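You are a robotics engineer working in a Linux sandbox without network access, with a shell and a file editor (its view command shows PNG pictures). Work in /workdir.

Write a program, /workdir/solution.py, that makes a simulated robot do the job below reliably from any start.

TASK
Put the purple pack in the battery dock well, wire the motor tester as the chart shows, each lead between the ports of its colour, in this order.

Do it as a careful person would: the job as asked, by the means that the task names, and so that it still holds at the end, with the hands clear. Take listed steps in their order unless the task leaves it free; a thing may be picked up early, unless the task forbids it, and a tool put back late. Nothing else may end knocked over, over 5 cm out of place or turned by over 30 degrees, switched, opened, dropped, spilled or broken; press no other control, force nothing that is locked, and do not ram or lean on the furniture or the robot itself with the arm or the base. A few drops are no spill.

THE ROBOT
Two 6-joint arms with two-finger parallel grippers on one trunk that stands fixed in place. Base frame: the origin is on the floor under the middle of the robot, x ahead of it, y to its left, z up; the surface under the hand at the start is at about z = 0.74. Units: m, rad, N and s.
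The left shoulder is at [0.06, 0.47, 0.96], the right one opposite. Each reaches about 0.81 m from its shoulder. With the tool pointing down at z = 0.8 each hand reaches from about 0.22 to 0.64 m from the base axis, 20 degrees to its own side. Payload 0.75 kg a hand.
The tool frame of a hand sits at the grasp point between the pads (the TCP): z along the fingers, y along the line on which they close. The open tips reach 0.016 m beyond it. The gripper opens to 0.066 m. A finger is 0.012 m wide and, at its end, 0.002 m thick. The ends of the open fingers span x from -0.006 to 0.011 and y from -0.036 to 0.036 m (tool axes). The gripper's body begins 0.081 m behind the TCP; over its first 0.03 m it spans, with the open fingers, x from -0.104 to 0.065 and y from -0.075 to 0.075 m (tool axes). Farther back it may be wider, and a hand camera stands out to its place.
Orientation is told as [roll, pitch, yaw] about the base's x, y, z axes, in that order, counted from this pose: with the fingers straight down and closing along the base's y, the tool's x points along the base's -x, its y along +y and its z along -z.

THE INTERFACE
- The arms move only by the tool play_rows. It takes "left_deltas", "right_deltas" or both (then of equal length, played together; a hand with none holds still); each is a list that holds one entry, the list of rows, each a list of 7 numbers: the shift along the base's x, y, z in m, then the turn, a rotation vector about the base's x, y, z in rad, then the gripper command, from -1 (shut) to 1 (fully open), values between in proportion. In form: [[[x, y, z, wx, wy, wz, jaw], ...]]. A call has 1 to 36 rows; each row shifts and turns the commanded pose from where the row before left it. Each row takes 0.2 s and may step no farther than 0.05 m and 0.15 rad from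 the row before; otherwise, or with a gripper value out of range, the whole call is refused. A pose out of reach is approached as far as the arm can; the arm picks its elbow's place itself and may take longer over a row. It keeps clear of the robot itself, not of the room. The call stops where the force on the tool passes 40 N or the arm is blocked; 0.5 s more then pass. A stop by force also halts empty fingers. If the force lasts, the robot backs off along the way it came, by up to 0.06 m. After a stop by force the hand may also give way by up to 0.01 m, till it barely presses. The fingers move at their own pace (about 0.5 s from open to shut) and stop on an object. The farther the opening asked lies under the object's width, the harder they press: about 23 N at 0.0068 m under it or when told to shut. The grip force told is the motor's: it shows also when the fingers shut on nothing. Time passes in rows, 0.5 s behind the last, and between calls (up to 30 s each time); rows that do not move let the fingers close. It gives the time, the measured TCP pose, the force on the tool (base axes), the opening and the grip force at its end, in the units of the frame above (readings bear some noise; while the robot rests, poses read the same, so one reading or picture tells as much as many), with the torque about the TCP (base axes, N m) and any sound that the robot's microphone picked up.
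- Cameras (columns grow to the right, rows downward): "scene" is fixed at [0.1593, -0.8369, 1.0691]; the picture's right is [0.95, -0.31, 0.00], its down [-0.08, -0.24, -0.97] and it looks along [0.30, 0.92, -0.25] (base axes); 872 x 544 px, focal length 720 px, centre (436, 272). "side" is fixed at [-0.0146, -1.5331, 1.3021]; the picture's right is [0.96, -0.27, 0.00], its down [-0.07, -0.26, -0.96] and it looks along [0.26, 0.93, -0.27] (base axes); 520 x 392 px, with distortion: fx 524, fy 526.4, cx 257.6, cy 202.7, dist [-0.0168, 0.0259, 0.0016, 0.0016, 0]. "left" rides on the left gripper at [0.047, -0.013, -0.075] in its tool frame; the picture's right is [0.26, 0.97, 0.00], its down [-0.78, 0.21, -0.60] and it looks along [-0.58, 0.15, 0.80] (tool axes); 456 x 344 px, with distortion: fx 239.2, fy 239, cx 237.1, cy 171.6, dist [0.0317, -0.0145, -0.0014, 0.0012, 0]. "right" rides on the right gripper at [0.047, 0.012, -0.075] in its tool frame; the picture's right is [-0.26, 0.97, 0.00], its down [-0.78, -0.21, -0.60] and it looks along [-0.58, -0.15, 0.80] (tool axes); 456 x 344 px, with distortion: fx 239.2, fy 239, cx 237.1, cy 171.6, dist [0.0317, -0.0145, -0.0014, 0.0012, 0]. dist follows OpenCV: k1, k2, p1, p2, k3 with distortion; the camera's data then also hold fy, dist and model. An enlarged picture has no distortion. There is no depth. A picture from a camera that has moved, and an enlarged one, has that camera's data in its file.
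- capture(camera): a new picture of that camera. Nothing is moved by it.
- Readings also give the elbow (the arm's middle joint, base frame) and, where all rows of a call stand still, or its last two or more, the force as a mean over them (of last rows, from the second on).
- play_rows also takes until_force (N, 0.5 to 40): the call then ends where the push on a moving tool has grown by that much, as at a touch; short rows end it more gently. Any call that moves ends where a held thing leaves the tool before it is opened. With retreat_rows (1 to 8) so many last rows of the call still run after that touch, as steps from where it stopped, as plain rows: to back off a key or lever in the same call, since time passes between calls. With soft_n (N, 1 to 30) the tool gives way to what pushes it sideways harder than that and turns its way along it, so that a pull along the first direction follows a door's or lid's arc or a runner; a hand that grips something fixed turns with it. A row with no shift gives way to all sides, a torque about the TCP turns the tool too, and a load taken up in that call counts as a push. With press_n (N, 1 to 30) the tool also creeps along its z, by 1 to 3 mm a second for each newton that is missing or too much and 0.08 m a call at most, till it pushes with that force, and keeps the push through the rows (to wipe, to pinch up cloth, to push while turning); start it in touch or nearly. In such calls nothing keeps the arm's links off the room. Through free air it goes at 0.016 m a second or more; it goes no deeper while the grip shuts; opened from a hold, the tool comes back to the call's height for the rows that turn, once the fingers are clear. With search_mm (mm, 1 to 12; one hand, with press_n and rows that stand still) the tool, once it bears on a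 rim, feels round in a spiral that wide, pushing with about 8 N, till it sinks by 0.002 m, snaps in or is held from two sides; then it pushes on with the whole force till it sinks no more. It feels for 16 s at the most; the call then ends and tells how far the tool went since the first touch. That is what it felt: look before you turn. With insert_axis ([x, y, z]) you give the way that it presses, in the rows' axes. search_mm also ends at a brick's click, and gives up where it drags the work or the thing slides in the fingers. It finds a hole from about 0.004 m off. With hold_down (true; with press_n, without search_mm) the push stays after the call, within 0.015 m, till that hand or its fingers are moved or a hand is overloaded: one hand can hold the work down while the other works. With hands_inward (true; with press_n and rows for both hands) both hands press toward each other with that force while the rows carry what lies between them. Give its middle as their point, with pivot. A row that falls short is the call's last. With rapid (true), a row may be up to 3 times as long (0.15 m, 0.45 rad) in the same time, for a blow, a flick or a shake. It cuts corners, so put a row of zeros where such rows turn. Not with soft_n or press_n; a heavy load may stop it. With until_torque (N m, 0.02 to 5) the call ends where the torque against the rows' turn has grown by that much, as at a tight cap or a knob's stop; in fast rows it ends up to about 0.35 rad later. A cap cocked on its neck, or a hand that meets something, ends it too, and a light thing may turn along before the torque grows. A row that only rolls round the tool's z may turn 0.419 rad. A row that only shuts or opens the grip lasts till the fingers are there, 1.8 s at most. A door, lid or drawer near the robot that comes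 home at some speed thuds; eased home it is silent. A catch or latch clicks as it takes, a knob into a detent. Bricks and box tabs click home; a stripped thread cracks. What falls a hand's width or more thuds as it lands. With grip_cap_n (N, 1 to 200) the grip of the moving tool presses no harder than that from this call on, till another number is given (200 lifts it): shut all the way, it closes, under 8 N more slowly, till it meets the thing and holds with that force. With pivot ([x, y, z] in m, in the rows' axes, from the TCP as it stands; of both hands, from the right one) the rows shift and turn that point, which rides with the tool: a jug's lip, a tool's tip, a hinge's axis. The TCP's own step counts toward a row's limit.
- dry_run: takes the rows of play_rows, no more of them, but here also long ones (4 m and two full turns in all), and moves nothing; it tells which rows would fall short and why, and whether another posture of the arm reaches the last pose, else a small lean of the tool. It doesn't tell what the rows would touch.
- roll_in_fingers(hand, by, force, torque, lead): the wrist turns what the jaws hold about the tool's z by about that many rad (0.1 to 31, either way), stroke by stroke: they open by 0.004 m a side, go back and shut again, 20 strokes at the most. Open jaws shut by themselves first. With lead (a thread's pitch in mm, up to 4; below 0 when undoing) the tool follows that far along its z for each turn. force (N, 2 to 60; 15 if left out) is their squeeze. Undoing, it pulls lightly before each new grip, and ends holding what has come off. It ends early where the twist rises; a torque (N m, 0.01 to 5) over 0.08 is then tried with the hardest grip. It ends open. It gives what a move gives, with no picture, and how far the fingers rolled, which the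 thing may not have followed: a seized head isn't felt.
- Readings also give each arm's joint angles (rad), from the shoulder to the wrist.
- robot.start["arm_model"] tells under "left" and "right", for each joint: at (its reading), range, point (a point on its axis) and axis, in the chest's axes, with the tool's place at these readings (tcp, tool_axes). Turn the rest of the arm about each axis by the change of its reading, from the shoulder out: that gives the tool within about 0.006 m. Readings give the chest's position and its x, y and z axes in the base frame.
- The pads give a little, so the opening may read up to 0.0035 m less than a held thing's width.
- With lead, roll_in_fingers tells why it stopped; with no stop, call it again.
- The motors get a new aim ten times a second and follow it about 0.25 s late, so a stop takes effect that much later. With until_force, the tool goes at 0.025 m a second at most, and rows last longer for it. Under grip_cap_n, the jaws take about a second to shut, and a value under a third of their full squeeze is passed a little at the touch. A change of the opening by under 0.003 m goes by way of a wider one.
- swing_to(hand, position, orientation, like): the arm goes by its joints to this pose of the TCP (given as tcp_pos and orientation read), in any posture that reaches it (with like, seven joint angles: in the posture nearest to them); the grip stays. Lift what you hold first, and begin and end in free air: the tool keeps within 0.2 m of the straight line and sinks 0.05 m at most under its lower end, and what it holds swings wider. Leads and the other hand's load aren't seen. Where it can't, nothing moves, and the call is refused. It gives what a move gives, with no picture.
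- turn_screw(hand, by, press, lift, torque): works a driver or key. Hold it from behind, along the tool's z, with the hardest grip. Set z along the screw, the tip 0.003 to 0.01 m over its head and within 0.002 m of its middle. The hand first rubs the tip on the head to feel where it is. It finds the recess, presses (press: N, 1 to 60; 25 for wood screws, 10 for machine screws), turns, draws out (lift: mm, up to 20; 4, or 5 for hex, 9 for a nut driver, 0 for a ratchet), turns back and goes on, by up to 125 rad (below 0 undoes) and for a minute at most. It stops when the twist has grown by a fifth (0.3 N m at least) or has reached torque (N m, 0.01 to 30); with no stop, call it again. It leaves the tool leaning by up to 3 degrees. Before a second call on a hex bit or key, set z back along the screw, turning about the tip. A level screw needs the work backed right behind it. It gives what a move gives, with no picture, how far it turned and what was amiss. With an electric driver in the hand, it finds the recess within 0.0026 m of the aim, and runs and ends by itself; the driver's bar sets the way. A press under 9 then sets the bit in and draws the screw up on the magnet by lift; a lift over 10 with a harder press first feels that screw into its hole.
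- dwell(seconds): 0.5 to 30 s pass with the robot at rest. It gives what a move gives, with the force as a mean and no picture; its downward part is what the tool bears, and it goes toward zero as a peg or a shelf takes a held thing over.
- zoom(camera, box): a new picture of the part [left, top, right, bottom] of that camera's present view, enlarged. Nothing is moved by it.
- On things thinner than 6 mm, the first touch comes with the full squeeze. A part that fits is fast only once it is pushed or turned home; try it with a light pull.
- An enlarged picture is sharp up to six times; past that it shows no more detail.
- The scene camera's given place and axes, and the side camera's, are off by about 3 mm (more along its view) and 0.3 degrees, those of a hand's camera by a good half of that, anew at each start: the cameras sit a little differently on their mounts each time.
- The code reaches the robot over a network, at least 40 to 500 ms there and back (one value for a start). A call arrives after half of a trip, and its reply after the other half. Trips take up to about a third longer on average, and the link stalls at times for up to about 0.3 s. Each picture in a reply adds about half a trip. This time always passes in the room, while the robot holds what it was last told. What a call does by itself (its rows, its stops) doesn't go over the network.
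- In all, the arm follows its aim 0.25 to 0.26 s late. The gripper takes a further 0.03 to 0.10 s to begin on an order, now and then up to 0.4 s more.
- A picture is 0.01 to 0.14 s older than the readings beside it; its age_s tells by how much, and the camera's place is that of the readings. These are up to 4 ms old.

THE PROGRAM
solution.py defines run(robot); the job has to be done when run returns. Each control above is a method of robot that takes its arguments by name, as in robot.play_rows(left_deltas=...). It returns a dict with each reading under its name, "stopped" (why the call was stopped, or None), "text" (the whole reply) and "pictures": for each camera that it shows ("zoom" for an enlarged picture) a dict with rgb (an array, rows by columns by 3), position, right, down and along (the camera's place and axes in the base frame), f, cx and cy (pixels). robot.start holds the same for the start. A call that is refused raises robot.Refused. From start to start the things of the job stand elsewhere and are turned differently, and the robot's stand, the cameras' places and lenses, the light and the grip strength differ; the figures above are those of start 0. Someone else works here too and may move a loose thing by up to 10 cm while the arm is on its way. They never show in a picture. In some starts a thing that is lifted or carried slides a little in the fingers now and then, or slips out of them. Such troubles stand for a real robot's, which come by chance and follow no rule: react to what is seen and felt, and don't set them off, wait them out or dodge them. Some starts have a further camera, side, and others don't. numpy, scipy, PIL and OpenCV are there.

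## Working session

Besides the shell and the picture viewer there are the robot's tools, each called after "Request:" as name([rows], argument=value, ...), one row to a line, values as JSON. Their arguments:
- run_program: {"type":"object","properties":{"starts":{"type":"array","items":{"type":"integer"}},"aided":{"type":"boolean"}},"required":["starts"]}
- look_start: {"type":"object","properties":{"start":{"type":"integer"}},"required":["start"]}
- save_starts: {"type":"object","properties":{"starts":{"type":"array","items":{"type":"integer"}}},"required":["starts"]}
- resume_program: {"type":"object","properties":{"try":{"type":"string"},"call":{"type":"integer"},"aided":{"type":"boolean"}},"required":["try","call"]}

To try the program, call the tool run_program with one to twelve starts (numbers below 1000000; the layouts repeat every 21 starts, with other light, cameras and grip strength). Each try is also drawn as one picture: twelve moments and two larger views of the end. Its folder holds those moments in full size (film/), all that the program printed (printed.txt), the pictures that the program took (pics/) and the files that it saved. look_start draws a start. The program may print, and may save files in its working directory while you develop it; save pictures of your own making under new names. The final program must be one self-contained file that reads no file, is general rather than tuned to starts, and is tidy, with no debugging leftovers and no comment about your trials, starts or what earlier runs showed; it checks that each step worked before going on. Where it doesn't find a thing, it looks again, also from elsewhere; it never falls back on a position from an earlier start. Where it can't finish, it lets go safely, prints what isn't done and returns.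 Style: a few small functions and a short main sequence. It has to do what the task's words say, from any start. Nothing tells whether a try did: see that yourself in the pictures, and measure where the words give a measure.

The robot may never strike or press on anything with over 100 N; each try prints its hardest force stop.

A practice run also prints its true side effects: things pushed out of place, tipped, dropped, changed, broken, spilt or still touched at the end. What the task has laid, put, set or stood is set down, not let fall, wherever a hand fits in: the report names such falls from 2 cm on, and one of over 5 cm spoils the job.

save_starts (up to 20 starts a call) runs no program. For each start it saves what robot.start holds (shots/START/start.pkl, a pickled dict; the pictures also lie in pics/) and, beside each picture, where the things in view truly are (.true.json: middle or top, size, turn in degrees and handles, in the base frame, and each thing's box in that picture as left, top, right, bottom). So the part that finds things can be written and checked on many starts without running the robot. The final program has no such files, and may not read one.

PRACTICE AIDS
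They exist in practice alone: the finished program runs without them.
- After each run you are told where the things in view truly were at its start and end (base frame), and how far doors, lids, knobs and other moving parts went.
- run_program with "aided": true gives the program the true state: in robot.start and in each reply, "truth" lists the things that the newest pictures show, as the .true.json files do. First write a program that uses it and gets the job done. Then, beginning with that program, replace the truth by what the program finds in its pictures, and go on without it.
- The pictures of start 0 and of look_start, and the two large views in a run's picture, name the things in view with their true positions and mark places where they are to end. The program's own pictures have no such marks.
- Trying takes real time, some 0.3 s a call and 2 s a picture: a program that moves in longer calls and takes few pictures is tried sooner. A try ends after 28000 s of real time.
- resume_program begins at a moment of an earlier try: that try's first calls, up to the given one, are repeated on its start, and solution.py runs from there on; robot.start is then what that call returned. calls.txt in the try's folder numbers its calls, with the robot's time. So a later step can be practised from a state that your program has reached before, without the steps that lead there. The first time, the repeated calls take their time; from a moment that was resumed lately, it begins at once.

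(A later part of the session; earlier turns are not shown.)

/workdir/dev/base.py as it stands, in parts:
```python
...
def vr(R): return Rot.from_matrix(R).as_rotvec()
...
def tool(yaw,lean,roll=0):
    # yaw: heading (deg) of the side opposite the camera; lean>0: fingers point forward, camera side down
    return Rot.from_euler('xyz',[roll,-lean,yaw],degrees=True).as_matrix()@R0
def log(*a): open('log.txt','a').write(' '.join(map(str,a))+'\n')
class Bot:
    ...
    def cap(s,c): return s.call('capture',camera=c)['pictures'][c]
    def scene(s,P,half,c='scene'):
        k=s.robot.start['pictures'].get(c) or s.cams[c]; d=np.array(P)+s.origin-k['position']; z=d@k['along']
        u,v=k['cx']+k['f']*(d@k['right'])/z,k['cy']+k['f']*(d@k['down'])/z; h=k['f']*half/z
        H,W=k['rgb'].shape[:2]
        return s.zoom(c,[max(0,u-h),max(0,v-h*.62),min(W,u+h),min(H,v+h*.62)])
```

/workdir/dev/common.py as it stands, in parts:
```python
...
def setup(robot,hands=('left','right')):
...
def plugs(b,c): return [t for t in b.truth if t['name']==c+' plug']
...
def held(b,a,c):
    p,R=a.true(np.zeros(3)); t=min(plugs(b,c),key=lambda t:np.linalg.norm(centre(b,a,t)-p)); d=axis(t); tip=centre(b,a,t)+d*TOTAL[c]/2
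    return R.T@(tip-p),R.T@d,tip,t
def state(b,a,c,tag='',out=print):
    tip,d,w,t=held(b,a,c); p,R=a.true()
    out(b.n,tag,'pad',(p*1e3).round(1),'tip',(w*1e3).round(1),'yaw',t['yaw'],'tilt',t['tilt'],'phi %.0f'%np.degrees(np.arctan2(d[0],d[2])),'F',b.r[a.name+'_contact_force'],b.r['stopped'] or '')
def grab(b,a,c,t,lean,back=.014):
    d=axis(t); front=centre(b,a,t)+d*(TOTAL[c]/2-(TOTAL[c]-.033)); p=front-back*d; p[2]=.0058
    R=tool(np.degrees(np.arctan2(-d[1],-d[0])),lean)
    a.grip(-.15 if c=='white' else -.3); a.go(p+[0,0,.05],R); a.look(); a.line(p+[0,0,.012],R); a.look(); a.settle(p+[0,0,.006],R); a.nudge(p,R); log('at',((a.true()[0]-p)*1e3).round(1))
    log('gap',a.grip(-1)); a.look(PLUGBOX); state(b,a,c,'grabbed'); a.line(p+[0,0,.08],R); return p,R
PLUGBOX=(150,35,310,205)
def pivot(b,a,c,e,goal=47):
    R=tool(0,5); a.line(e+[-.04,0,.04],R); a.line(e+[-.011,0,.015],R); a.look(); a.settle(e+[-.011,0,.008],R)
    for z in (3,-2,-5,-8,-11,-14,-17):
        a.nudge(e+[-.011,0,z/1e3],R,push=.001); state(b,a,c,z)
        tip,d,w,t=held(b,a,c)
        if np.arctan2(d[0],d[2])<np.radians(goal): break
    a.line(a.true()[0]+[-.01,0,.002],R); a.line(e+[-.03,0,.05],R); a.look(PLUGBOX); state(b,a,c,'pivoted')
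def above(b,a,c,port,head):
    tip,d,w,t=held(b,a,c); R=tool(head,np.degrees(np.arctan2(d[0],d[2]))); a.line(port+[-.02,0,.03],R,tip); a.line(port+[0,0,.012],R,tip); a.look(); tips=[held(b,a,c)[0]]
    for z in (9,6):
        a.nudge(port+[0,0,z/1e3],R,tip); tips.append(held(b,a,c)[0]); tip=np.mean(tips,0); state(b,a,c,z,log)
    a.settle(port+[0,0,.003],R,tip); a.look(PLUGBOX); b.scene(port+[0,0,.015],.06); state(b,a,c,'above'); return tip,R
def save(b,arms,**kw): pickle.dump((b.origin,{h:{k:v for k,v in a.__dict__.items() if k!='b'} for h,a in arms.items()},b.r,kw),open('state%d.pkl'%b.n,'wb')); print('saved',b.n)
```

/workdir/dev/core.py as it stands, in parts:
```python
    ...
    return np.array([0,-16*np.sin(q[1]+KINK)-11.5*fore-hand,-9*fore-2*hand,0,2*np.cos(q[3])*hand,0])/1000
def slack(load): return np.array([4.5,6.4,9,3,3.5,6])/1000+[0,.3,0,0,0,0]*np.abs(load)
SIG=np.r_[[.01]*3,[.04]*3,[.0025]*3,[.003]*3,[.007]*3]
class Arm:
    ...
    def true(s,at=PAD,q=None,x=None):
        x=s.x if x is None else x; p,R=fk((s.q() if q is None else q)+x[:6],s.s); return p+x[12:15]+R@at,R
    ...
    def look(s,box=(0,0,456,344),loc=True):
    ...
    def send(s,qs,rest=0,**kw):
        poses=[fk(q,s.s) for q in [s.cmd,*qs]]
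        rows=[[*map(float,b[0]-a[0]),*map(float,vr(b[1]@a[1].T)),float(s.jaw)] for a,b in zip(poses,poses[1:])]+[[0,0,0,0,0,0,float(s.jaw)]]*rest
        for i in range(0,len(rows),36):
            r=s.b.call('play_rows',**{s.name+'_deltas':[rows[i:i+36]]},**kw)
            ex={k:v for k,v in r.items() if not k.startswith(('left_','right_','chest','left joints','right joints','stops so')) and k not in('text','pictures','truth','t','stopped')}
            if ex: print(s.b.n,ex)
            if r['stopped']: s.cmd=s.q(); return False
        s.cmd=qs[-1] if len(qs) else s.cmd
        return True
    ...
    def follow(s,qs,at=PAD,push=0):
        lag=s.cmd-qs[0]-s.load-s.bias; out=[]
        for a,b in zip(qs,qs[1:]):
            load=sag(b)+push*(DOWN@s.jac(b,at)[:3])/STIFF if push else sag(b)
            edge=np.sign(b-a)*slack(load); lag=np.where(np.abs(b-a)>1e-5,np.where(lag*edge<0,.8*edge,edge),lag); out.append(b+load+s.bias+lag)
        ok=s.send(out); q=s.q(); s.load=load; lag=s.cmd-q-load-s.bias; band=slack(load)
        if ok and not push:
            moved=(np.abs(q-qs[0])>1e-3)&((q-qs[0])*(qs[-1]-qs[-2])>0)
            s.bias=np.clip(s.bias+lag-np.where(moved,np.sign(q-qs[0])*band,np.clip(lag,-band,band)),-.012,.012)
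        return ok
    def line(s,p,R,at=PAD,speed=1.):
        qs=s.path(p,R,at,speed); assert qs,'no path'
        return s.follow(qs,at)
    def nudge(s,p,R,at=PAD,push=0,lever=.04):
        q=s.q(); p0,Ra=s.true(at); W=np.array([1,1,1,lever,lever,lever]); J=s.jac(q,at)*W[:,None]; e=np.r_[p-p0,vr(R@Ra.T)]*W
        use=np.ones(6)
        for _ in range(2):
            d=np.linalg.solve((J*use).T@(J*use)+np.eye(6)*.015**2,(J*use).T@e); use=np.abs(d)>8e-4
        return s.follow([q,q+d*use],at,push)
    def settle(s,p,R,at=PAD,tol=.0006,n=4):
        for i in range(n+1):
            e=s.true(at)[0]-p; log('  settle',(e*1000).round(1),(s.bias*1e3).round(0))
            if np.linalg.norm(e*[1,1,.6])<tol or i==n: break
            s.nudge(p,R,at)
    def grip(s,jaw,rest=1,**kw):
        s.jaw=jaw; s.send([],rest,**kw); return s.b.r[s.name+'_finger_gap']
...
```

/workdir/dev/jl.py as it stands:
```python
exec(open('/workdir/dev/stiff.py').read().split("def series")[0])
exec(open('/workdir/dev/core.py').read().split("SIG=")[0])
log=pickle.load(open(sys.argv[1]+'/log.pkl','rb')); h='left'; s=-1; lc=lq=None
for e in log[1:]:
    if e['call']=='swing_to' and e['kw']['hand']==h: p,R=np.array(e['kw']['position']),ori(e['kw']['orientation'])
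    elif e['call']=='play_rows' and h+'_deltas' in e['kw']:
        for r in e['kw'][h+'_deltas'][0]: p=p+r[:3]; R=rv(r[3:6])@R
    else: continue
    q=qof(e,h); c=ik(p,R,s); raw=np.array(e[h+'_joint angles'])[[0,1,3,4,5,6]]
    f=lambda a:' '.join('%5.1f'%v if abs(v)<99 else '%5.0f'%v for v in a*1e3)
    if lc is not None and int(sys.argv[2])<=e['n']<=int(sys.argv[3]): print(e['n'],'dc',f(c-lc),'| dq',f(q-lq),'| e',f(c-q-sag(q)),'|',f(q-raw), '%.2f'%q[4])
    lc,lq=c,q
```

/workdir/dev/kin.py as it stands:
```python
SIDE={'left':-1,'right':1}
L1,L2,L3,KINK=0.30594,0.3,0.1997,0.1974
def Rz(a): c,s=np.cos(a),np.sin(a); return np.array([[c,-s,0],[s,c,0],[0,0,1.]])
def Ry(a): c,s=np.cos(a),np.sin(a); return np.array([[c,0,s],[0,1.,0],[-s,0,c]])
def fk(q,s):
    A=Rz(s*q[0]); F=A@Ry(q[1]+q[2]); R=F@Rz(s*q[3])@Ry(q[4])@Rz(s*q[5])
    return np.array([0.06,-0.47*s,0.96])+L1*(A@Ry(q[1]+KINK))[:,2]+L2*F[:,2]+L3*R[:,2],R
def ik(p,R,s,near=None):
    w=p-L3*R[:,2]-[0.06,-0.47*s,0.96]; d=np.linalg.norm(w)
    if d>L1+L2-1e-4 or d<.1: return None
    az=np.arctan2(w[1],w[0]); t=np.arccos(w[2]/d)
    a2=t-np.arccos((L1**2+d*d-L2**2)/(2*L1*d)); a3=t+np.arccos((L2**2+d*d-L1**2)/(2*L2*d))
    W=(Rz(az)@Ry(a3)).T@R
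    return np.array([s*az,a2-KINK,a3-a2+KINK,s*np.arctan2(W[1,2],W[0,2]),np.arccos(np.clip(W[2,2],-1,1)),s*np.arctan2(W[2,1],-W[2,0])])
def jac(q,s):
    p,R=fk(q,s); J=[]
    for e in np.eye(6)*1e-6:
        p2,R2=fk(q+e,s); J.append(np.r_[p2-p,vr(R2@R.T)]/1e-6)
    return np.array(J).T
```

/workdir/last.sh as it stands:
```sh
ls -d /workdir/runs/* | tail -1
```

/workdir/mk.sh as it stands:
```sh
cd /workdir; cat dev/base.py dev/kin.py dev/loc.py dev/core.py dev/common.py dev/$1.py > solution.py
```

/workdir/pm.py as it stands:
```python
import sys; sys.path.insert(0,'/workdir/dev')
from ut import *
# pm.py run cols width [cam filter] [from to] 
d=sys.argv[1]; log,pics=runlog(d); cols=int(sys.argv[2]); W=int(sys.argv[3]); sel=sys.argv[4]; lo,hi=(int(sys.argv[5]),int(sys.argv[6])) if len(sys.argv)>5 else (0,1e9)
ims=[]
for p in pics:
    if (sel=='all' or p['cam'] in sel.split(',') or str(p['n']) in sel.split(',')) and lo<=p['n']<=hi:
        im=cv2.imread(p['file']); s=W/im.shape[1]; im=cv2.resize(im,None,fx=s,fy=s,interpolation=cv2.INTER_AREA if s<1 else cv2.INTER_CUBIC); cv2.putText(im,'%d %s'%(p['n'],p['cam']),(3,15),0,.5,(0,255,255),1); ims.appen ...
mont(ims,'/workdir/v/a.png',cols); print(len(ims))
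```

```bash
cd /workdir; python3 dev/jl.py $(sh last.sh) 1 100 | cut -c1-132
```

```text
2 dc   0.0   0.0   0.0   0.0   0.0   0.0 | dq   0.1   0.9   0.9  -3.4  -1.0   0.0 | e   6.3  11.0   8.0  -5.4   1.7   6.0 |   0.4  -
3 dc   0.0   0.0   0.0   0.0   0.0   0.0 | dq   0.5  -0.5   1.0  -0.0   0.3   0.5 | e   5.8  11.4   7.0  -5.4   1.4   5.5 |   0.9  -
4 dc   0.0 -26.0  18.0   0.0   0.0  -0.0 | dq  -0.1  -2.3  18.9  -3.6  -1.9   3.3 | e   5.9 -12.4   6.0  -1.7   3.3   2.1 |   0.9  -
5 dc   0.0   0.0   0.0   0.0   0.0   0.0 | dq   0.3  -0.6   0.8  -0.0   0.1   0.3 | e   5.6 -11.8   5.2  -1.7   3.2   1.9 |   1.2  -
6 dc   0.0   0.1   0.0  -0.0  -0.0   0.0 | dq  -0.3  -0.8   1.0  -1.2  -1.8  -0.9 | e   5.8 -10.9   4.3  -0.5   5.1   2.8 |   0.9  -
7 dc   0.0   0.0   0.0   0.0   0.0   0.0 | dq   0.0  -0.3   0.4  -0.0   0.0   0.1 | e   5.8 -10.6   3.8  -0.5   5.0   2.7 |   0.9  -
8 dc   0.0  26.0 -18.0  -0.0   0.0   0.0 | dq   0.1   5.4  -5.0  -0.5   6.3   1.5 | e   5.7  10.0  -9.2   0.0  -1.3   1.2 |   1.0  -
9 dc   0.0   0.0   0.0   0.0   0.0   0.0 | dq   0.4   0.5  -0.9   0.2   0.3  -0.1 | e   5.4   9.5  -8.3  -0.2  -1.6   1.3 |  -0.6  -
10 dc   0.0   0.1   0.0   0.0   0.0  -0.0 | dq  -0.0   0.1  -0.4   0.1   0.0  -0.2 | e   5.4   9.5  -7.9  -0.3  -1.6   1.6 |  -0.7  
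11 dc   0.0   0.0   0.0   0.0   0.0   0.0 | dq   0.8   0.6  -1.8   0.5   1.5   0.1 | e   4.6   8.9  -6.1  -0.8  -3.0   1.4 |   0.1  
12 dc   0.0   0.0   0.0  20.0   0.0  -0.0 | dq  -0.2  -0.8   0.3  11.5  -1.6   7.0 | e   4.8   9.7  -6.4   7.8  -1.4  -5.6 |  -0.1  
13 dc   0.0   0.0   0.0   0.0   0.0   0.0 | dq   0.3   0.2  -0.3  -0.0   0.5   1.5 | e   4.6   9.5  -6.1   7.8  -1.9  -7.2 |   0.2  
14 dc   0.0   0.1   0.0  -0.0  -0.0   0.0 | dq   0.3   0.5  -0.7   0.3   0.3  -0.2 | e   4.3   9.1  -5.4   7.4  -2.2  -6.9 |   0.4  
15 dc   0.0   0.0   0.0   0.0   0.0   0.0 | dq   0.3   0.3  -0.8   1.0   0.3  -0.8 | e   4.0   8.9  -4.6   6.5  -2.5  -6.2 |   0.7  
16 dc   0.0   0.0   0.0   0.0  12.0   0.0 | dq  -0.1  -0.1   0.3   4.7   0.5   0.7 | e   4.1   8.9  -4.9   1.8   9.0  -6.8 |   0.6  
17 dc   0.0   0.0   0.0   0.0   0.0   0.0 | dq  -0.1  -0.2   0.3  -0.8  -1.2  -0.6 | e   4.3   9.1  -5.2   2.6  10.2  -6.2 |   0.5  
18 dc  -0.0   0.1  -0.0   0.0  -0.0  -0.0 | dq   0.0   0.0   0.0   0.0   0.0   0.0 | e   4.3   9.2  -5.2   2.6  10.2  -6.2 |   0.5  
19 dc   0.0   0.0   0.0   0.0   0.0   0.0 | dq   0.1   0.1  -0.2   0.1   0.1  -0.0 | e   4.1   9.1  -5.0   2.5  10.1  -6.2 |   0.6  
20 dc   0.0   0.0   0.0 -20.0 -12.0  -0.0 | dq  -0.0   0.9  -0.8 -14.4  -1.2  -0.6 | e   4.1   8.2  -4.2  -3.1  -0.6  -5.6 |   0.6  
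21 dc   0.0   0.0   0.0   0.0   0.0   0.0 | dq   0.3   0.2  -0.2   0.1   0.2   0.0 | e   3.9   8.0  -3.9  -3.1  -0.9  -5.6 |  -1.2  
22 dc  -0.0   0.1   0.0   0.0   0.0  -0.0 | dq   0.1   0.1  -0.2   0.1   0.1  -0.0 | e   3.7   8.0  -3.7  -3.2  -0.9  -5.6 |  -1.0  
23 dc   0.0   0.0   0.0   0.0   0.0   0.0 | dq   0.2   0.3  -0.5   0.3   0.2  -0.2 | e   3.6   7.7  -3.2  -3.5  -1.1  -5.4 |  -0.9  
24 dc  12.0   5.0   0.0   0.0   0.0  -0.0 | dq  11.5   1.0  -0.3   0.2  -1.1  -0.1 | e   4.1  11.7  -2.9  -3.7   0.0  -5.3 |   0.6  
25 dc   0.0   0.0   0.0   0.0   0.0   0.0 | dq   2.1   0.8  -0.3  -0.3   3.2   0.5 | e   2.0  10.9  -2.7  -3.4  -3.2  -5.8 |   0.7  
26 dc   0.0   0.1  -0.0   0.0   0.0  -0.0 | dq   0.0   0.0   0.0   0.0   0.0   0.0 | e   2.0  11.0  -2.7  -3.4  -3.2  -5.8 |   0.7  
27 dc   0.0   0.0   0.0   0.0   0.0   0.0 | dq   0.3   0.3  -0.4   0.1   0.1  -0.0 | e   1.8  10.7  -2.2  -3.5  -3.3  -5.8 |   1.0  
28 dc  -0.0 -26.0  18.0  -0.0  -0.0   0.0 | dq  -0.3  -1.0   2.1  12.6  -1.3 -16.6 | e   2.0 -14.3  13.7 -16.1  -2.0  10.8 |   0.7  
29 dc   0.0   0.0   0.0   0.0   0.0   0.0 | dq   0.0  -0.3   0.4  -0.0   0.0   0.1 | e   2.0 -14.1  13.3 -16.1  -2.0  10.7 |   0.7  
30 dc   0.0  26.0 -18.0   0.0   0.0  -0.0 | dq  -0.1   1.1   0.4 -13.4  -2.0  12.1 | e   2.1  10.8  -5.1  -2.7  -0.0  -1.4 |   0.6  
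31 dc   0.0   0.0   0.0   0.0   0.0   0.0 | dq  -0.3  -0.3   0.3  -0.5  -1.7   0.2 | e   2.4  11.1  -5.4  -2.2   1.7  -1.6 |   0.3  
32 dc   0.0   0.0   0.0  20.0   0.0   0.0 | dq   0.6   0.6  -0.8  25.6   1.3  -7.2 | e   1.8  10.5  -4.6  -7.7   0.3   5.6 |  -1.1  
33 dc   0.0   0.0   0.0   0.0   0.0   0.0 | dq   0.1   0.4  -0.9   0.7   0.8  -0.1 | e   1.6  10.1  -3.7  -8.5  -0.5   5.7 |  -0.9  
34 dc   0.0  -0.0   0.0  -0.0  12.0   0.0 | dq   0.6   1.2  -0.6 -10.1   7.4   8.2 | e   1.0   9.0  -3.0   1.6   4.1  -2.5 |  -0.3  
35 dc   0.0   0.0   0.0   0.0   0.0   0.0 | dq  -0.0   0.3  -0.4   0.0  -0.0  -0.1 | e   1.1   8.8  -2.6   1.6   4.2  -2.4 |  -0.4  
36 dc  -0.0   0.0  -0.0 -20.0 -12.0  -0.0 | dq   0.3  -1.3   0.8 -13.6  -1.6  -3.9 | e   0.8  10.1  -3.4  -4.8  -6.2   1.5 |  -0.0  
37 dc   0.0   0.0   0.0   0.0   0.0   0.0 | dq   0.1   0.3  -0.3  -0.0   0.0   0.1 | e   0.6   9.7  -3.1  -4.8  -6.2   1.4 |   0.1  
38 dc  12.0   5.0   0.0  -0.0   0.0   0.0 | dq   8.0   2.8  -1.1  -4.5  -3.2   2.1 | e   4.7  12.0  -2.1  -0.3  -3.1  -0.7 |  -0.9  
39 dc   0.0   0.0   0.0   0.0   0.0   0.0 | dq   0.1   0.1  -0.2   0.1   0.1  -0.0 | e   4.5  11.9  -1.9  -0.3  -3.1  -0.7 |  -0.8  
40 dc   0.0 -26.0  18.0  -0.0  -0.0   0.0 | dq   0.1  -2.4   9.8  -0.2  -6.6   1.6 | e   4.4 -11.8   6.3  -0.1   3.4  -2.2 |  -0.7  
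41 dc   0.0   0.0   0.0   0.0   0.0   0.0 | dq   0.2  -0.1   0.2   0.0   0.1   0.1 | e   4.3 -11.7   6.1  -0.1   3.3  -2.3 |  -0.6  
42 dc   0.0  26.0 -18.0   0.0  -0.0  -0.0 | dq   0.0   1.5  -1.0   1.7   1.9  -1.0 | e   4.2  12.8 -10.9  -1.8   1.5  -1.4 |  -0.5  
43 dc   0.0   0.0   0.0   0.0   0.0   0.0 | dq  -0.0   0.4  -0.5  -0.1  -0.1   0.0 | e   4.3  12.3 -10.4  -1.8   1.5  -1.4 |  -0.6  
44 dc   0.0   0.0   0.0  20.0   0.0   0.0 | dq   0.8   1.4  -2.6  14.9   0.8  -0.3 | e   3.5  10.9  -7.8   3.3   0.7  -1.0 |   0.2  
45 dc   0.0   0.0   0.0   0.0   0.0   0.0 | dq  -0.2   0.3  -0.7   0.2  -0.9   0.2 | e   3.7  10.6  -7.1   3.1   1.7  -1.2 |   0.0  
46 dc   0.0   0.0   0.0   0.0  12.0   0.0 | dq  -0.1   0.0  -0.0   4.7  15.9  -2.0 | e   3.8  10.5  -7.1  -1.6  -2.2   0.8 |  -0.1  
47 dc   0.0   0.0   0.0   0.0   0.0   0.0 | dq   0.3   0.7  -1.1   0.6   2.1  -0.5 | e   3.6   9.9  -6.0  -2.3  -4.3   1.3 |   0.2  
48 dc  -0.0   0.0   0.0 -20.0 -12.0   0.0 | dq  -0.4   0.4  -1.0 -12.4 -12.5  -0.7 | e   3.9   9.5  -4.9  -9.8  -3.8   2.0 |  -0.2  
49 dc   0.0   0.0   0.0   0.0   0.0   0.0 | dq   0.0   0.3  -0.4   0.0   0.1  -0.1 | e   3.9   9.2  -4.5  -9.9  -3.8   2.1 |  -1.2  
50 dc  12.0   5.0   0.0  -0.0   0.0   0.0 | dq  10.0   6.1  -1.6  -7.8   0.0   7.6 | e   5.9   8.1  -2.9  -2.0  -3.8  -5.5 |  -0.2  
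51 dc   0.0   0.0   0.0   0.0   0.0   0.0 | dq  -0.3  -0.5   0.3  -0.4  -1.6   0.1 | e   6.2   8.6  -3.2  -1.6  -2.2  -5.5 |  -0.5  
52 dc  -0.0   0.0   0.0  -0.0   2.5   0.0 | dq   0.2   0.3  -0.4   0.1   0.1  -0.0 | e   5.9   8.4  -2.8  -1.8   0.2  -5.5 |  -0.2  
53 dc   0.0   0.0   0.0   0.0   2.5  -0.0 | dq   0.1  -0.1  -0.2   0.1   0.1  -0.1 | e   5.8   8.4  -2.6  -1.9   2.6  -5.4 |  -0.1  
54 dc  -0.0   0.0   0.0  -0.0   2.5  -0.0 | dq   0.1   0.3  -0.5   0.2   0.2  -0.1 | e   5.7   8.1  -2.1  -2.1   4.9  -5.3 |   0.1  
55 dc   0.0   0.0   0.0   0.0   2.5   0.0 | dq   0.5   0.1  -1.0   0.5   0.4  -1.8 | e   5.1   8.0  -1.1  -2.5   7.0  -3.4 |   0.6  
56 dc  -0.0   0.0  -0.0   0.0   2.5  -0.0 | dq  -0.2  -0.2   0.5   4.3   8.6  -3.5 | e   5.3   8.2  -1.6  -6.8   0.9   0.0 |   0.4  
57 dc   0.0  -0.0   0.0  -0.0   2.5   0.0 | dq   0.3   0.2  -0.4   0.2   0.5  -0.0 | e   5.0   8.0  -1.3  -7.0   3.0   0.1 |   0.7  
58 dc  -0.0   0.0  -0.0   0.0   2.5  -0.0 | dq  -0.3  -0.3   0.5  -0.9  -1.3  -0.6 | e   5.3   8.3  -1.8  -6.1   6.7   0.6 |   0.4  
59 dc   0.0  -0.0   0.0   2.5   0.0   0.0 | dq   0.2   0.1   0.2  -0.0   0.0   0.2 | e   5.1   8.2  -1.9  -3.6   6.7   0.4 |   0.6  
60 dc   0.0   0.0   0.0   2.5   0.0   0.0 | dq   0.1   0.3  -0.2   4.2   1.5   0.4 | e   5.0   7.9  -1.7  -5.3   5.2  -0.0 |   0.7  
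61 dc   0.0   0.0   0.0   2.5   0.0  -0.0 | dq   0.4   0.0  -0.3   1.3   2.1  -0.8 | e   4.6   7.9  -1.4  -4.1   3.1   0.8 |  -0.9  
62 dc  -0.0   0.0   0.0   2.5   0.0   0.0 | dq  -0.1   0.2  -0.2   0.5  -0.1  -0.7 | e   4.7   7.8  -1.2  -2.1   3.1   1.6 |  -1.0  
63 dc   0.0   0.0  -0.0   2.5   0.0   0.0 | dq   0.0   0.0   0.4  -1.4  -0.1   1.5 | e   4.7   7.7  -1.6   1.7   3.2   0.1 |  -0.9  
64 dc   0.0   0.0   0.0   2.5   0.0   0.0 | dq   0.3   0.5  -0.5   2.4  -1.9   0.1 | e   4.3   7.2  -1.1   1.8   5.1  -0.1 |  -0.6  
65 dc  -0.0   0.0   0.0   2.5   0.0   0.0 | dq  -0.3  -0.4   0.7  -0.6  -1.7   0.4 | e   4.6   7.6  -1.8   4.9   6.8  -0.5 |  -0.9  
66 dc   0.0  -0.0   2.5   0.0   0.0  -0.0 | dq   0.6   0.6  -0.6  -0.4   1.9   6.7 | e   4.0   7.0   1.3   5.3   5.0  -7.2 |  -0.3  
67 dc   0.0   0.0   2.5  -0.0  -0.0   0.0 | dq  -0.6  -0.1   0.7  10.5  -1.2  -5.5 | e   4.6   7.1   3.2  -5.2   6.1  -1.7 |  -0.9  
68 dc   0.0  -0.0   2.5   0.0   0.0  -0.0 | dq   0.6   0.5  -0.1  -0.2   1.7   0.7 | e   4.0   6.6   5.8  -5.0   4.4  -2.4 |  -0.3  
69 dc   0.0   0.0   2.5  -0.0  -0.0   0.0 | dq  -0.1  -0.0   1.7  -2.2  -0.9  -0.6 | e   4.2   6.6   6.6  -2.8   5.3  -1.8 |  -0.4  
70 dc  -0.0   0.0   2.5   0.0   0.0  -0.0 | dq   0.3  -0.3   2.6   8.8   6.0  -4.8 | e   3.8   6.9   6.5 -11.6  -0.7   3.0 |  -0.1  
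71 dc  -0.0   0.0   2.5  -0.0   0.0   0.0 | dq   0.1   0.3   1.2  -4.8   0.1   0.2 | e   3.7   6.5   7.8  -6.8  -0.8   2.8 |  -0.0  
72 dc  -0.0  -0.0   2.5   0.0   0.0  -0.0 | dq  -0.4  -0.7   1.4  -1.2  -1.5  -0.1 | e   4.1   7.2   8.9  -5.6   0.7   3.0 |  -0.4  
73 dc   0.0   2.5   0.0   0.0   0.0  -0.0 | dq   0.2   0.2   1.1  -4.1   0.4   5.7 | e   3.9   9.4   7.8  -1.5   0.3  -2.7 |  -0.2  
74 dc   0.0   2.5  -0.0  -0.0   0.0   0.0 | dq   0.1   0.5   3.2  -5.6  -1.0   4.1 | e   3.8  11.4   4.6   4.1   1.3  -6.9 |  -0.1  
75 dc   0.0   2.5   0.0   0.0   0.0  -0.0 | dq   0.0   1.2  -0.1  -2.5  -0.5   0.5 | e   3.8  12.8   4.7   6.6   1.8  -7.4 |  -0.0  
76 dc  -0.0   2.5  -0.0  -0.0  -0.0   0.0 | dq  -0.2   1.4   3.8  -7.2  -1.8   7.3 | e   4.0  13.8   0.9  13.8   3.6 -14.7 |  -0.3  
77 dc   0.0   2.5   0.0   0.0   0.0   0.0 | dq   0.7   3.5   0.1  18.5   0.1 -11.3 | e   3.2  12.8   0.7  -4.7   3.5  -3.4 |   0.5  
78 dc  -0.0   2.5  -0.0   0.0   0.0  -0.0 | dq  -0.7   1.1   0.2  -0.2  -2.5  -2.9 | e   3.9  14.2   0.5  -4.5   6.0  -0.5 |  -0.2  
79 dc   0.0   2.5   0.0   0.0   0.0   0.0 | dq   0.1   2.3  -0.5  -1.0  -0.0  -0.2 | e   3.8  14.4   0.9  -3.6   6.0  -0.3 |  -0.1  
```

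```bash
cd /workdir; python3 - <<'E'
s=open('/workdir/dev/core.py').read()
s=s.replace("""        rows=[[*map(float,b[0]-a[0]),*map(float,vr(b[1]@a[1].T)),float(s.jaw)] for a,b in zip(poses,poses[1:])]+[[0,0,0,0,0,0,float(s.jaw)]]*rest
""","""        rows=[]
        for a,b in zip(poses,poses[1:]):
            d=np.r_[b[0]-a[0],vr(b[1]@a[1].T)]; n=int(max(np.linalg.norm(d[:3])/.049,np.linalg.norm(d[3:])/.149))+1
            rows+=[[*(d/n).tolist(),float(s.jaw)]]*n
        rows+=[[0,0,0,0,0,0,float(s.jaw)]]*rest
""")
s=s.replace("s.bias=np.clip(s.bias+lag-np.where(moved,np.sign(q-qs[0])*band,np.clip(lag,-band,band)),-.012,.012)","s.bias=np.clip(s.bias+[.7,.7,.7,0,0,0]*(lag-np.where(moved,np.sign(q-qs[0])*band,np.clip(lag,-band,band))),-.008,.008)")
s=s.replace("np.array([4.5,6.4,9,3,3.5,6])","np.array([4.5,6.4,8,3,3.5,5])")
open('/workdir/dev/core.py','w').write(s)
s=open('/workdir/dev/common.py').read()
i=s.index('def pivot'); j=s.index('def above')
s=s[:i]+'''def pivot(b,a,c,e,goal=49,h=.013):
    R=tool(0,5); a.line(e+[-.04,0,.04],R); a.line(e+[-h,0,.012],R); a.look(); a.grip(-1,grip_cap_n=8); log('cap',b.r[a.name+'_grip_force'])
    for z in (3,0,-3,-5,-7,-9,-11,-13,-15):
        a.nudge(e+[-h,0,z/1e3],R,push=.001); state(b,a,c,z,log)
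        tip,d,w,t=held(b,a,c)
        if np.arctan2(d[0],d[2])<np.radians(goal): break
    a.look(PLUGBOX,False); a.grip(-1,grip_cap_n=200); log('cap',b.r[a.name+'_grip_force']); a.line(a.true()[0]+[-.01,0,.002],R); a.line(e+[-.03,0,.05],R); a.look(PLUGBOX); state(b,a,c,'pivoted')
def press(b,a,c,port,tip,R):
    pad=a.true()[0]-a.true(tip)[0]+port
    for k in range(6):
        a.nudge(pad-[0,0,.003],R,push=1); state(b,a,c,'peck'); a.nudge(pad-[0,0,.005],R,push=2); state(b,a,c,'peck')
        if a.true()[0][2]<pad[2]-.0022: break
        b.scene(port+[0,0,.015],.06); a.look(PLUGBOX,False); a.nudge(pad+[0,0,.003],R); a.settle(pad+[0,0,.002],R)
    else: return False
    F=3
    for i in range(22):
        z=a.true()[0][2]; a.nudge(np.r_[pad[:2],z-.002],R,push=F); dz=z-a.true()[0][2]; state(b,a,c,'%.0fN'%F)
        if 'heard' in b.r: break
        F=F+2.5 if dz<.001 else max(1,F-2) if dz>.003 else F
        if F>22: break
    a.nudge(np.r_[pad[:2],a.true()[0][2]-.001],R,push=F); state(b,a,c,'home')
    b.scene(port+[0,0,.015],.06); a.look(PLUGBOX,False); a.nudge(a.true()[0],R,push=1e-3); state(b,a,c,'unloaded',log); a.grip(-.3 if c=='white' else -.45); state(b,a,c,'open',log); a.line(a.true()[0]-R[:,2]*.04,R); state(b,a,c,'away'); a.look(); b.scene(port+[-.05,-.05,.015],.2)
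    print(plugs(b,c)); return True
'''+s[j:]
s=s.replace("log('gap',a.grip(-1))","log('gap',a.grip(-1,grip_cap_n=200))")
open('/workdir/dev/common.py','w').write(s)
E
cat > dev/e8.py <<'E'
def run(robot):
    b,arms=setup(robot,['left']); a=arms['left']
    for c,port,head,y in (('white',[.048,.282,.034],0,.295),('red',[.018,.092,.034],-10,.15)):
        b.cap('scene'); port=np.array(port)
        grab(b,a,c,plugs(b,c)[0],0)
        pivot(b,a,c,np.array([-.063,y,.034]))
        tip,R=above(b,a,c,port,head); save(b,arms,tip=tip,R=R)
        press(b,a,c,port,tip,R); a.line(a.true()[0]+[-.08,0,.06],R); save(b,arms)
E
sh mk.sh e8
```

```text
(no output)
```

Request:
run_program(starts=[0], aided=true)

```text
start 0: the program crashed; ended at 95 s after 99 calls; force stops 0; side effects: rig red lead a is still touched; picture: runs/010_start0/film.png
truly, at the start (base frame, m): purple pack middle [0.51, -0.28, 0.752], turned 152.0 degrees; battery dock well top [0.542, -0.152, 0.744], turned -90.0 degrees; blue lead middle [0.432, 0.115, 0.743]; blue plug middle [0.402, 0.228, 0.746], turned 13.0 degrees; blue plug middle [0.456, 0.001, 0.746], turned -166.0 degrees; yellow lead middle [0.445, -0.235, 0.743]; yellow plug middle [0.468, -0.121, 0.746], turned -13.0 degrees; yellow plug middle [0.415, -0.348, 0.746], turned 167.0 degrees; orange lead middle [0.442, 0.239, 0.743]; orange plug middle [0.436, 0.355, 0.746], turned 1.0 degrees; orange plug middle [0.446, 0.122, 0.746], turned -175.0 degrees; white lead middle [0.388, -0.059, 0.743]; white plug middle [0.381, 0.055, 0.744], turned 2.0 degrees; white plug middle [0.389, -0.173, 0.744], turned -178.0 degrees; red lead middle [0.298, 0.144, 0.743]; red plug middle [0.288, 0.258, 0.746], turned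 3.0 degrees
truly, at the end (base frame, m): purple pack middle [0.51, -0.28, 0.752], turned 152.0 degrees; battery dock well top [0.542, -0.152, 0.744], turned -90.0 degrees; blue lead middle [0.431, 0.115, 0.743]; blue plug middle [0.402, 0.228, 0.746], turned 13.0 degrees; blue plug middle [0.456, 0.001, 0.746], turned -167.0 degrees; yellow lead middle [0.445, -0.235, 0.743]; yellow plug middle [0.468, -0.121, 0.746], turned -13.0 degrees; yellow plug middle [0.415, -0.348, 0.746], turned 167.0 degrees; orange lead middle [0.436, 0.238, 0.743]; orange plug middle [0.436, 0.355, 0.746], turned 0.0 degrees; orange plug middle [0.439, 0.122, 0.746], turned -171.0 degrees; white lead middle [0.546, 0.078, 0.811]; white plug middle [0.59, 0.13, 0.786], turned 90.0 degrees; white plug middle [0.461, 0.033, 0.763], turned 69.0 degrees; red lead middle [0.441, -0.012, 0.77]; red plug middle [0.438, -0.001, 0.814], turned 90.0 degrees
1 phi 48 F [-2.0, 2.2, 2.5] 
54 peck pad [ 51.4 281.9  54.7] tip [ 47.6 282.   32. ] yaw 91.0 tilt 1 phi 48 F [-4.8, 5.2, 5.7] 
59 peck pad [ 50.6 281.9  55.9] tip [ 47.6 282.   33. ] yaw 91.0 tilt 1 phi 48 F [-1.8, 3.5, 3.3] 
60 peck pad [ 51.1 281.9  54.9] tip [ 47.6 282.   32. ] yaw 90.0 tilt 1 phi 48 F [-4.6, 3.7, 5.4] 
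68 peck pad [ 50.8 282.3  54.8] tip [ 47.6 282.   32. ] yaw 90.0 tilt 1 phi 48 F [-5.1, 4.6, 4.2] 
69 peck pad [ 51.1 282.2  54.3] tip [ 47.6 282.   31. ] yaw 91.0 tilt 1 phi 48 F [-6.6, 4.8, 6.9] 
70 3N pad [ 51.1 282.6  53.8] tip [ 47.6 282.   31. ] yaw 92.0 tilt 1 phi 48 F [-5.3, 5.7, 7.0] 
71 6N pad [ 51.1 282.7  52.6] tip [ 47.6 282.   30. ] yaw 91.0 tilt 1 phi 48 F [2.6, 0.6, 7.1] 
72 6N pad [ 51.  282.6  52.4] tip [ 47.6 282.   30. ] yaw 91.0 tilt 1 phi 48 F [3.3, -2.7, 8.1] 
73 8N pad [ 50.9 283.5  50.7] tip [ 47.3 283.   28. ] yaw 92.0 tilt 2 phi 48 F [7.6, -1.5, 8.0] 
74 8N pad [ 51.4 283.3  49.5] tip [ 47.3 283.   27. ] yaw 92.0 tilt 2 phi 48 F [1.5, 1.2, 9.0] 
75 {'heard': 'snap'}
75 8N pad [ 51.3 283.2  48.7] tip [ 47.3 283.   26. ] yaw 92.0 tilt 2 phi 48 F [4.6, -1.0, 8.1] 
76 home pad [ 51.3 283.2  48.3] tip [ 47.3 283.   26. ] yaw 92.0 tilt 2 phi 48 F [6.4, -1.8, 8.0] 
81 away pad [ 21.7 281.9  73.6] tip [ 47.6 282.   25. ] yaw 90.0 tilt 1 phi 48 F [5.0, -5.0, -2.6] 
[{'name': 'white plug', 'centre': [0.59, 0.13, 0.786], 'size': [0.016, 0.009, 0.042], 'yaw': 90.0, 'tilt': 1, 'foot_top_z': [0.765, 0.808]}, {'name': 'white plug', 'centre': [0.461, 0.033, 0.763], 'size': [0.016, 0.009, 0.042], 'yaw': 69.0, 'tilt': 55, 'foot_top_z': [0.744, 0.783]}]
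saved 84
97 grabbed pad [-252.6  408.5    5.9] tip [-254.1  430.     6. ] yaw 3.0 tilt 90 phi 90 F [-3.7, 3.2, 4.1] 
Traceback (most recent call last):
  File "solution.py", line 348, in run
    pivot(b,a,c,np.array([-.063,y,.034]))
    ~~~~~^^^^^^^^^^^^^^^^^^^^^^^^^^^^^^^^
  File "solution.py", line 315, in pivot
    R=tool(0,5); a.line(e+[-.04,0,.04],R); a.line(e+[-h,0,.012],R); a.look(); a.grip(-1,grip_cap_n=8); log('cap',b.r[a.name+'_grip_force'])
                                           ~~~~~~^^^^^^^^^^^^^^^^^
  File "solution.py", line 267, in line
    qs=s.path(p,R,at,speed); assert qs,'no path'
                                    ^^
AssertionError: no path
```

```bash
cd /workdir; head -8 runs/010_start0/printed.txt | cut -c1-150; tail -n +7 runs/010_start0/log.txt | grep -v settle | cut -c1-120; python3 pm.py runs/010_start0 4 450 all 14 100
```

```text
22 grabbed pad [-160.9  205.4    6.5] tip [-161.7  228.     4. ] yaw 2.0 tilt 90 phi 90 F [-3.9, 6.2, 4.2] 
41 pivoted pad [-93.3 296.6  82.9] tip [-111.3  296.    68.6] yaw 90.0 tilt 43 phi 48 F [-0.6, 0.1, -3.2] 
52 above pad [ 51.1 284.2  58.8] tip [ 47.6 284.   36. ] yaw 91.0 tilt 1 phi 48 F [-0.7, 1.8, -2.2] 
saved 52
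53 peck pad [ 51.  282.   56.9] tip [ 47.6 282.   34. ] yaw 91.0 tilt 1 phi 48 F [-2.0, 2.2, 2.5] 
54 peck pad [ 51.4 281.9  54.7] tip [ 47.6 282.   32. ] yaw 91.0 tilt 1 phi 48 F [-4.8, 5.2, 5.7] 
59 peck pad [ 50.6 281.9  55.9] tip [ 47.6 282.   33. ] yaw 91.0 tilt 1 phi 48 F [-1.8, 3.5, 3.3] 
60 peck pad [ 51.1 281.9  54.9] tip [ 47.6 282.   32. ] yaw 90.0 tilt 1 phi 48 F [-4.6, 3.7, 5.4] 
  loc 16 left 221/644 [ 0.9  0.1  0.5  0.1 -1.3  1.4]
  loc 18 left 127/426 [ 0.2 -0.   0.3 -0.1 -0.3 -0.2]
at [-1.4  1.   0.3]
gap 0.015
  weak 22 11.192582498009982
  loc 26 left 106/338 [-0.7 -0.3 -0.4  0.3  1.3 -0.7]
cap 7.6
28 3 pad [-75.7 294.4  37.9] tip [-98.9 294.   34.2] yaw 90.0 tilt 85 phi 90 F [-5.7, 3.6, 2.0] 
29 0 pad [-75.1 293.7  37.9] tip [-97.9 293.   33.8] yaw 90.0 tilt 84 phi 89 F [-1.8, 0.0, 7.9] 
30 -3 pad [-75.  293.7  36. ] tip [-97.5 293.   30.6] yaw 90.0 tilt 78 phi 83 F [-2.5, 0.5, 5.6] 
31 -5 pad [-74.8 293.7  33.5] tip [-96.7 292.7  25.8] yaw 91.0 tilt 70 phi 75 F [-1.3, 0.0, 6.6] 
32 -7 pad [-74.6 293.5  31.3] tip [-95.7 292.7  21.5] yaw 91.0 tilt 63 phi 68 F [-2.3, 1.8, 6.4] 
33 -9 pad [-74.5 293.6  29. ] tip [-94.4 292.7  17.3] yaw 91.0 tilt 56 phi 61 F [-2.5, 1.2, 6.6] 
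34 -11 pad [-74.9 293.9  26.1] tip [-94.3 292.7  13.8] yaw 91.0 tilt 51 phi 56 F [-2.0, -0.1, 5.4] 
35 -13 pad [-75.7 294.5  22.8] tip [-94.1 294.    9.4] yaw 90.0 tilt 46 phi 51 F [-2.2, 0.3, 4.6] 
36 -15 pad [-76.1 294.9  19.9] tip [-94.3 294.    5.6] yaw 90.0 tilt 43 phi 48 F [-1.9, -0.3, 4.0] 
cap 23.1
  loc 41 left 40/112 [ 0.1  0.1 -0.1  0.4  0.   0. ]
  loc 44 left 40/59 [-0.6 -0.3  0.1  0.2  0.8 -1.7]
45 9 pad [ 50.5 279.9  65.5] tip [ 47.6 280.   43. ] yaw 90.0 tilt 1 phi 48 F [-4.4, 4.1, 1.4] 
46 6 pad [ 50.9 280.8  63.6] tip [ 48. 280.  41.] yaw 91.0 tilt 0 phi 47 F [-1.0, -0.1, 0.9] 
  weak 51 20.499626112933495
79 unloaded pad [ 51.  282.6  48.1] tip [ 48. 282.  25.] yaw 91.0 tilt 0 phi 47 F [-1.2, 0.7, 1.7] 
80 open pad [ 50.4 282.8  47.2] tip [ 47.6 282.   25. ] yaw 90.0 tilt 1 phi 47 F [-0.7, 1.0, 0.6] 
  loc 82 left 65/100 [ 0.1  0.1  0.1 -0.4  0.1  0.9]
  loc 88 left 185/576 [ 0.1 -0.5  0.3 -1.6 -1.  -0.6]
  loc 90 left 109/270 [ 0.1 -0.1  0.2 -0.5 -0.7 -0.4]
at [-0.6  1.1  0.2]
gap 0.01
  weak 97 0
21
```

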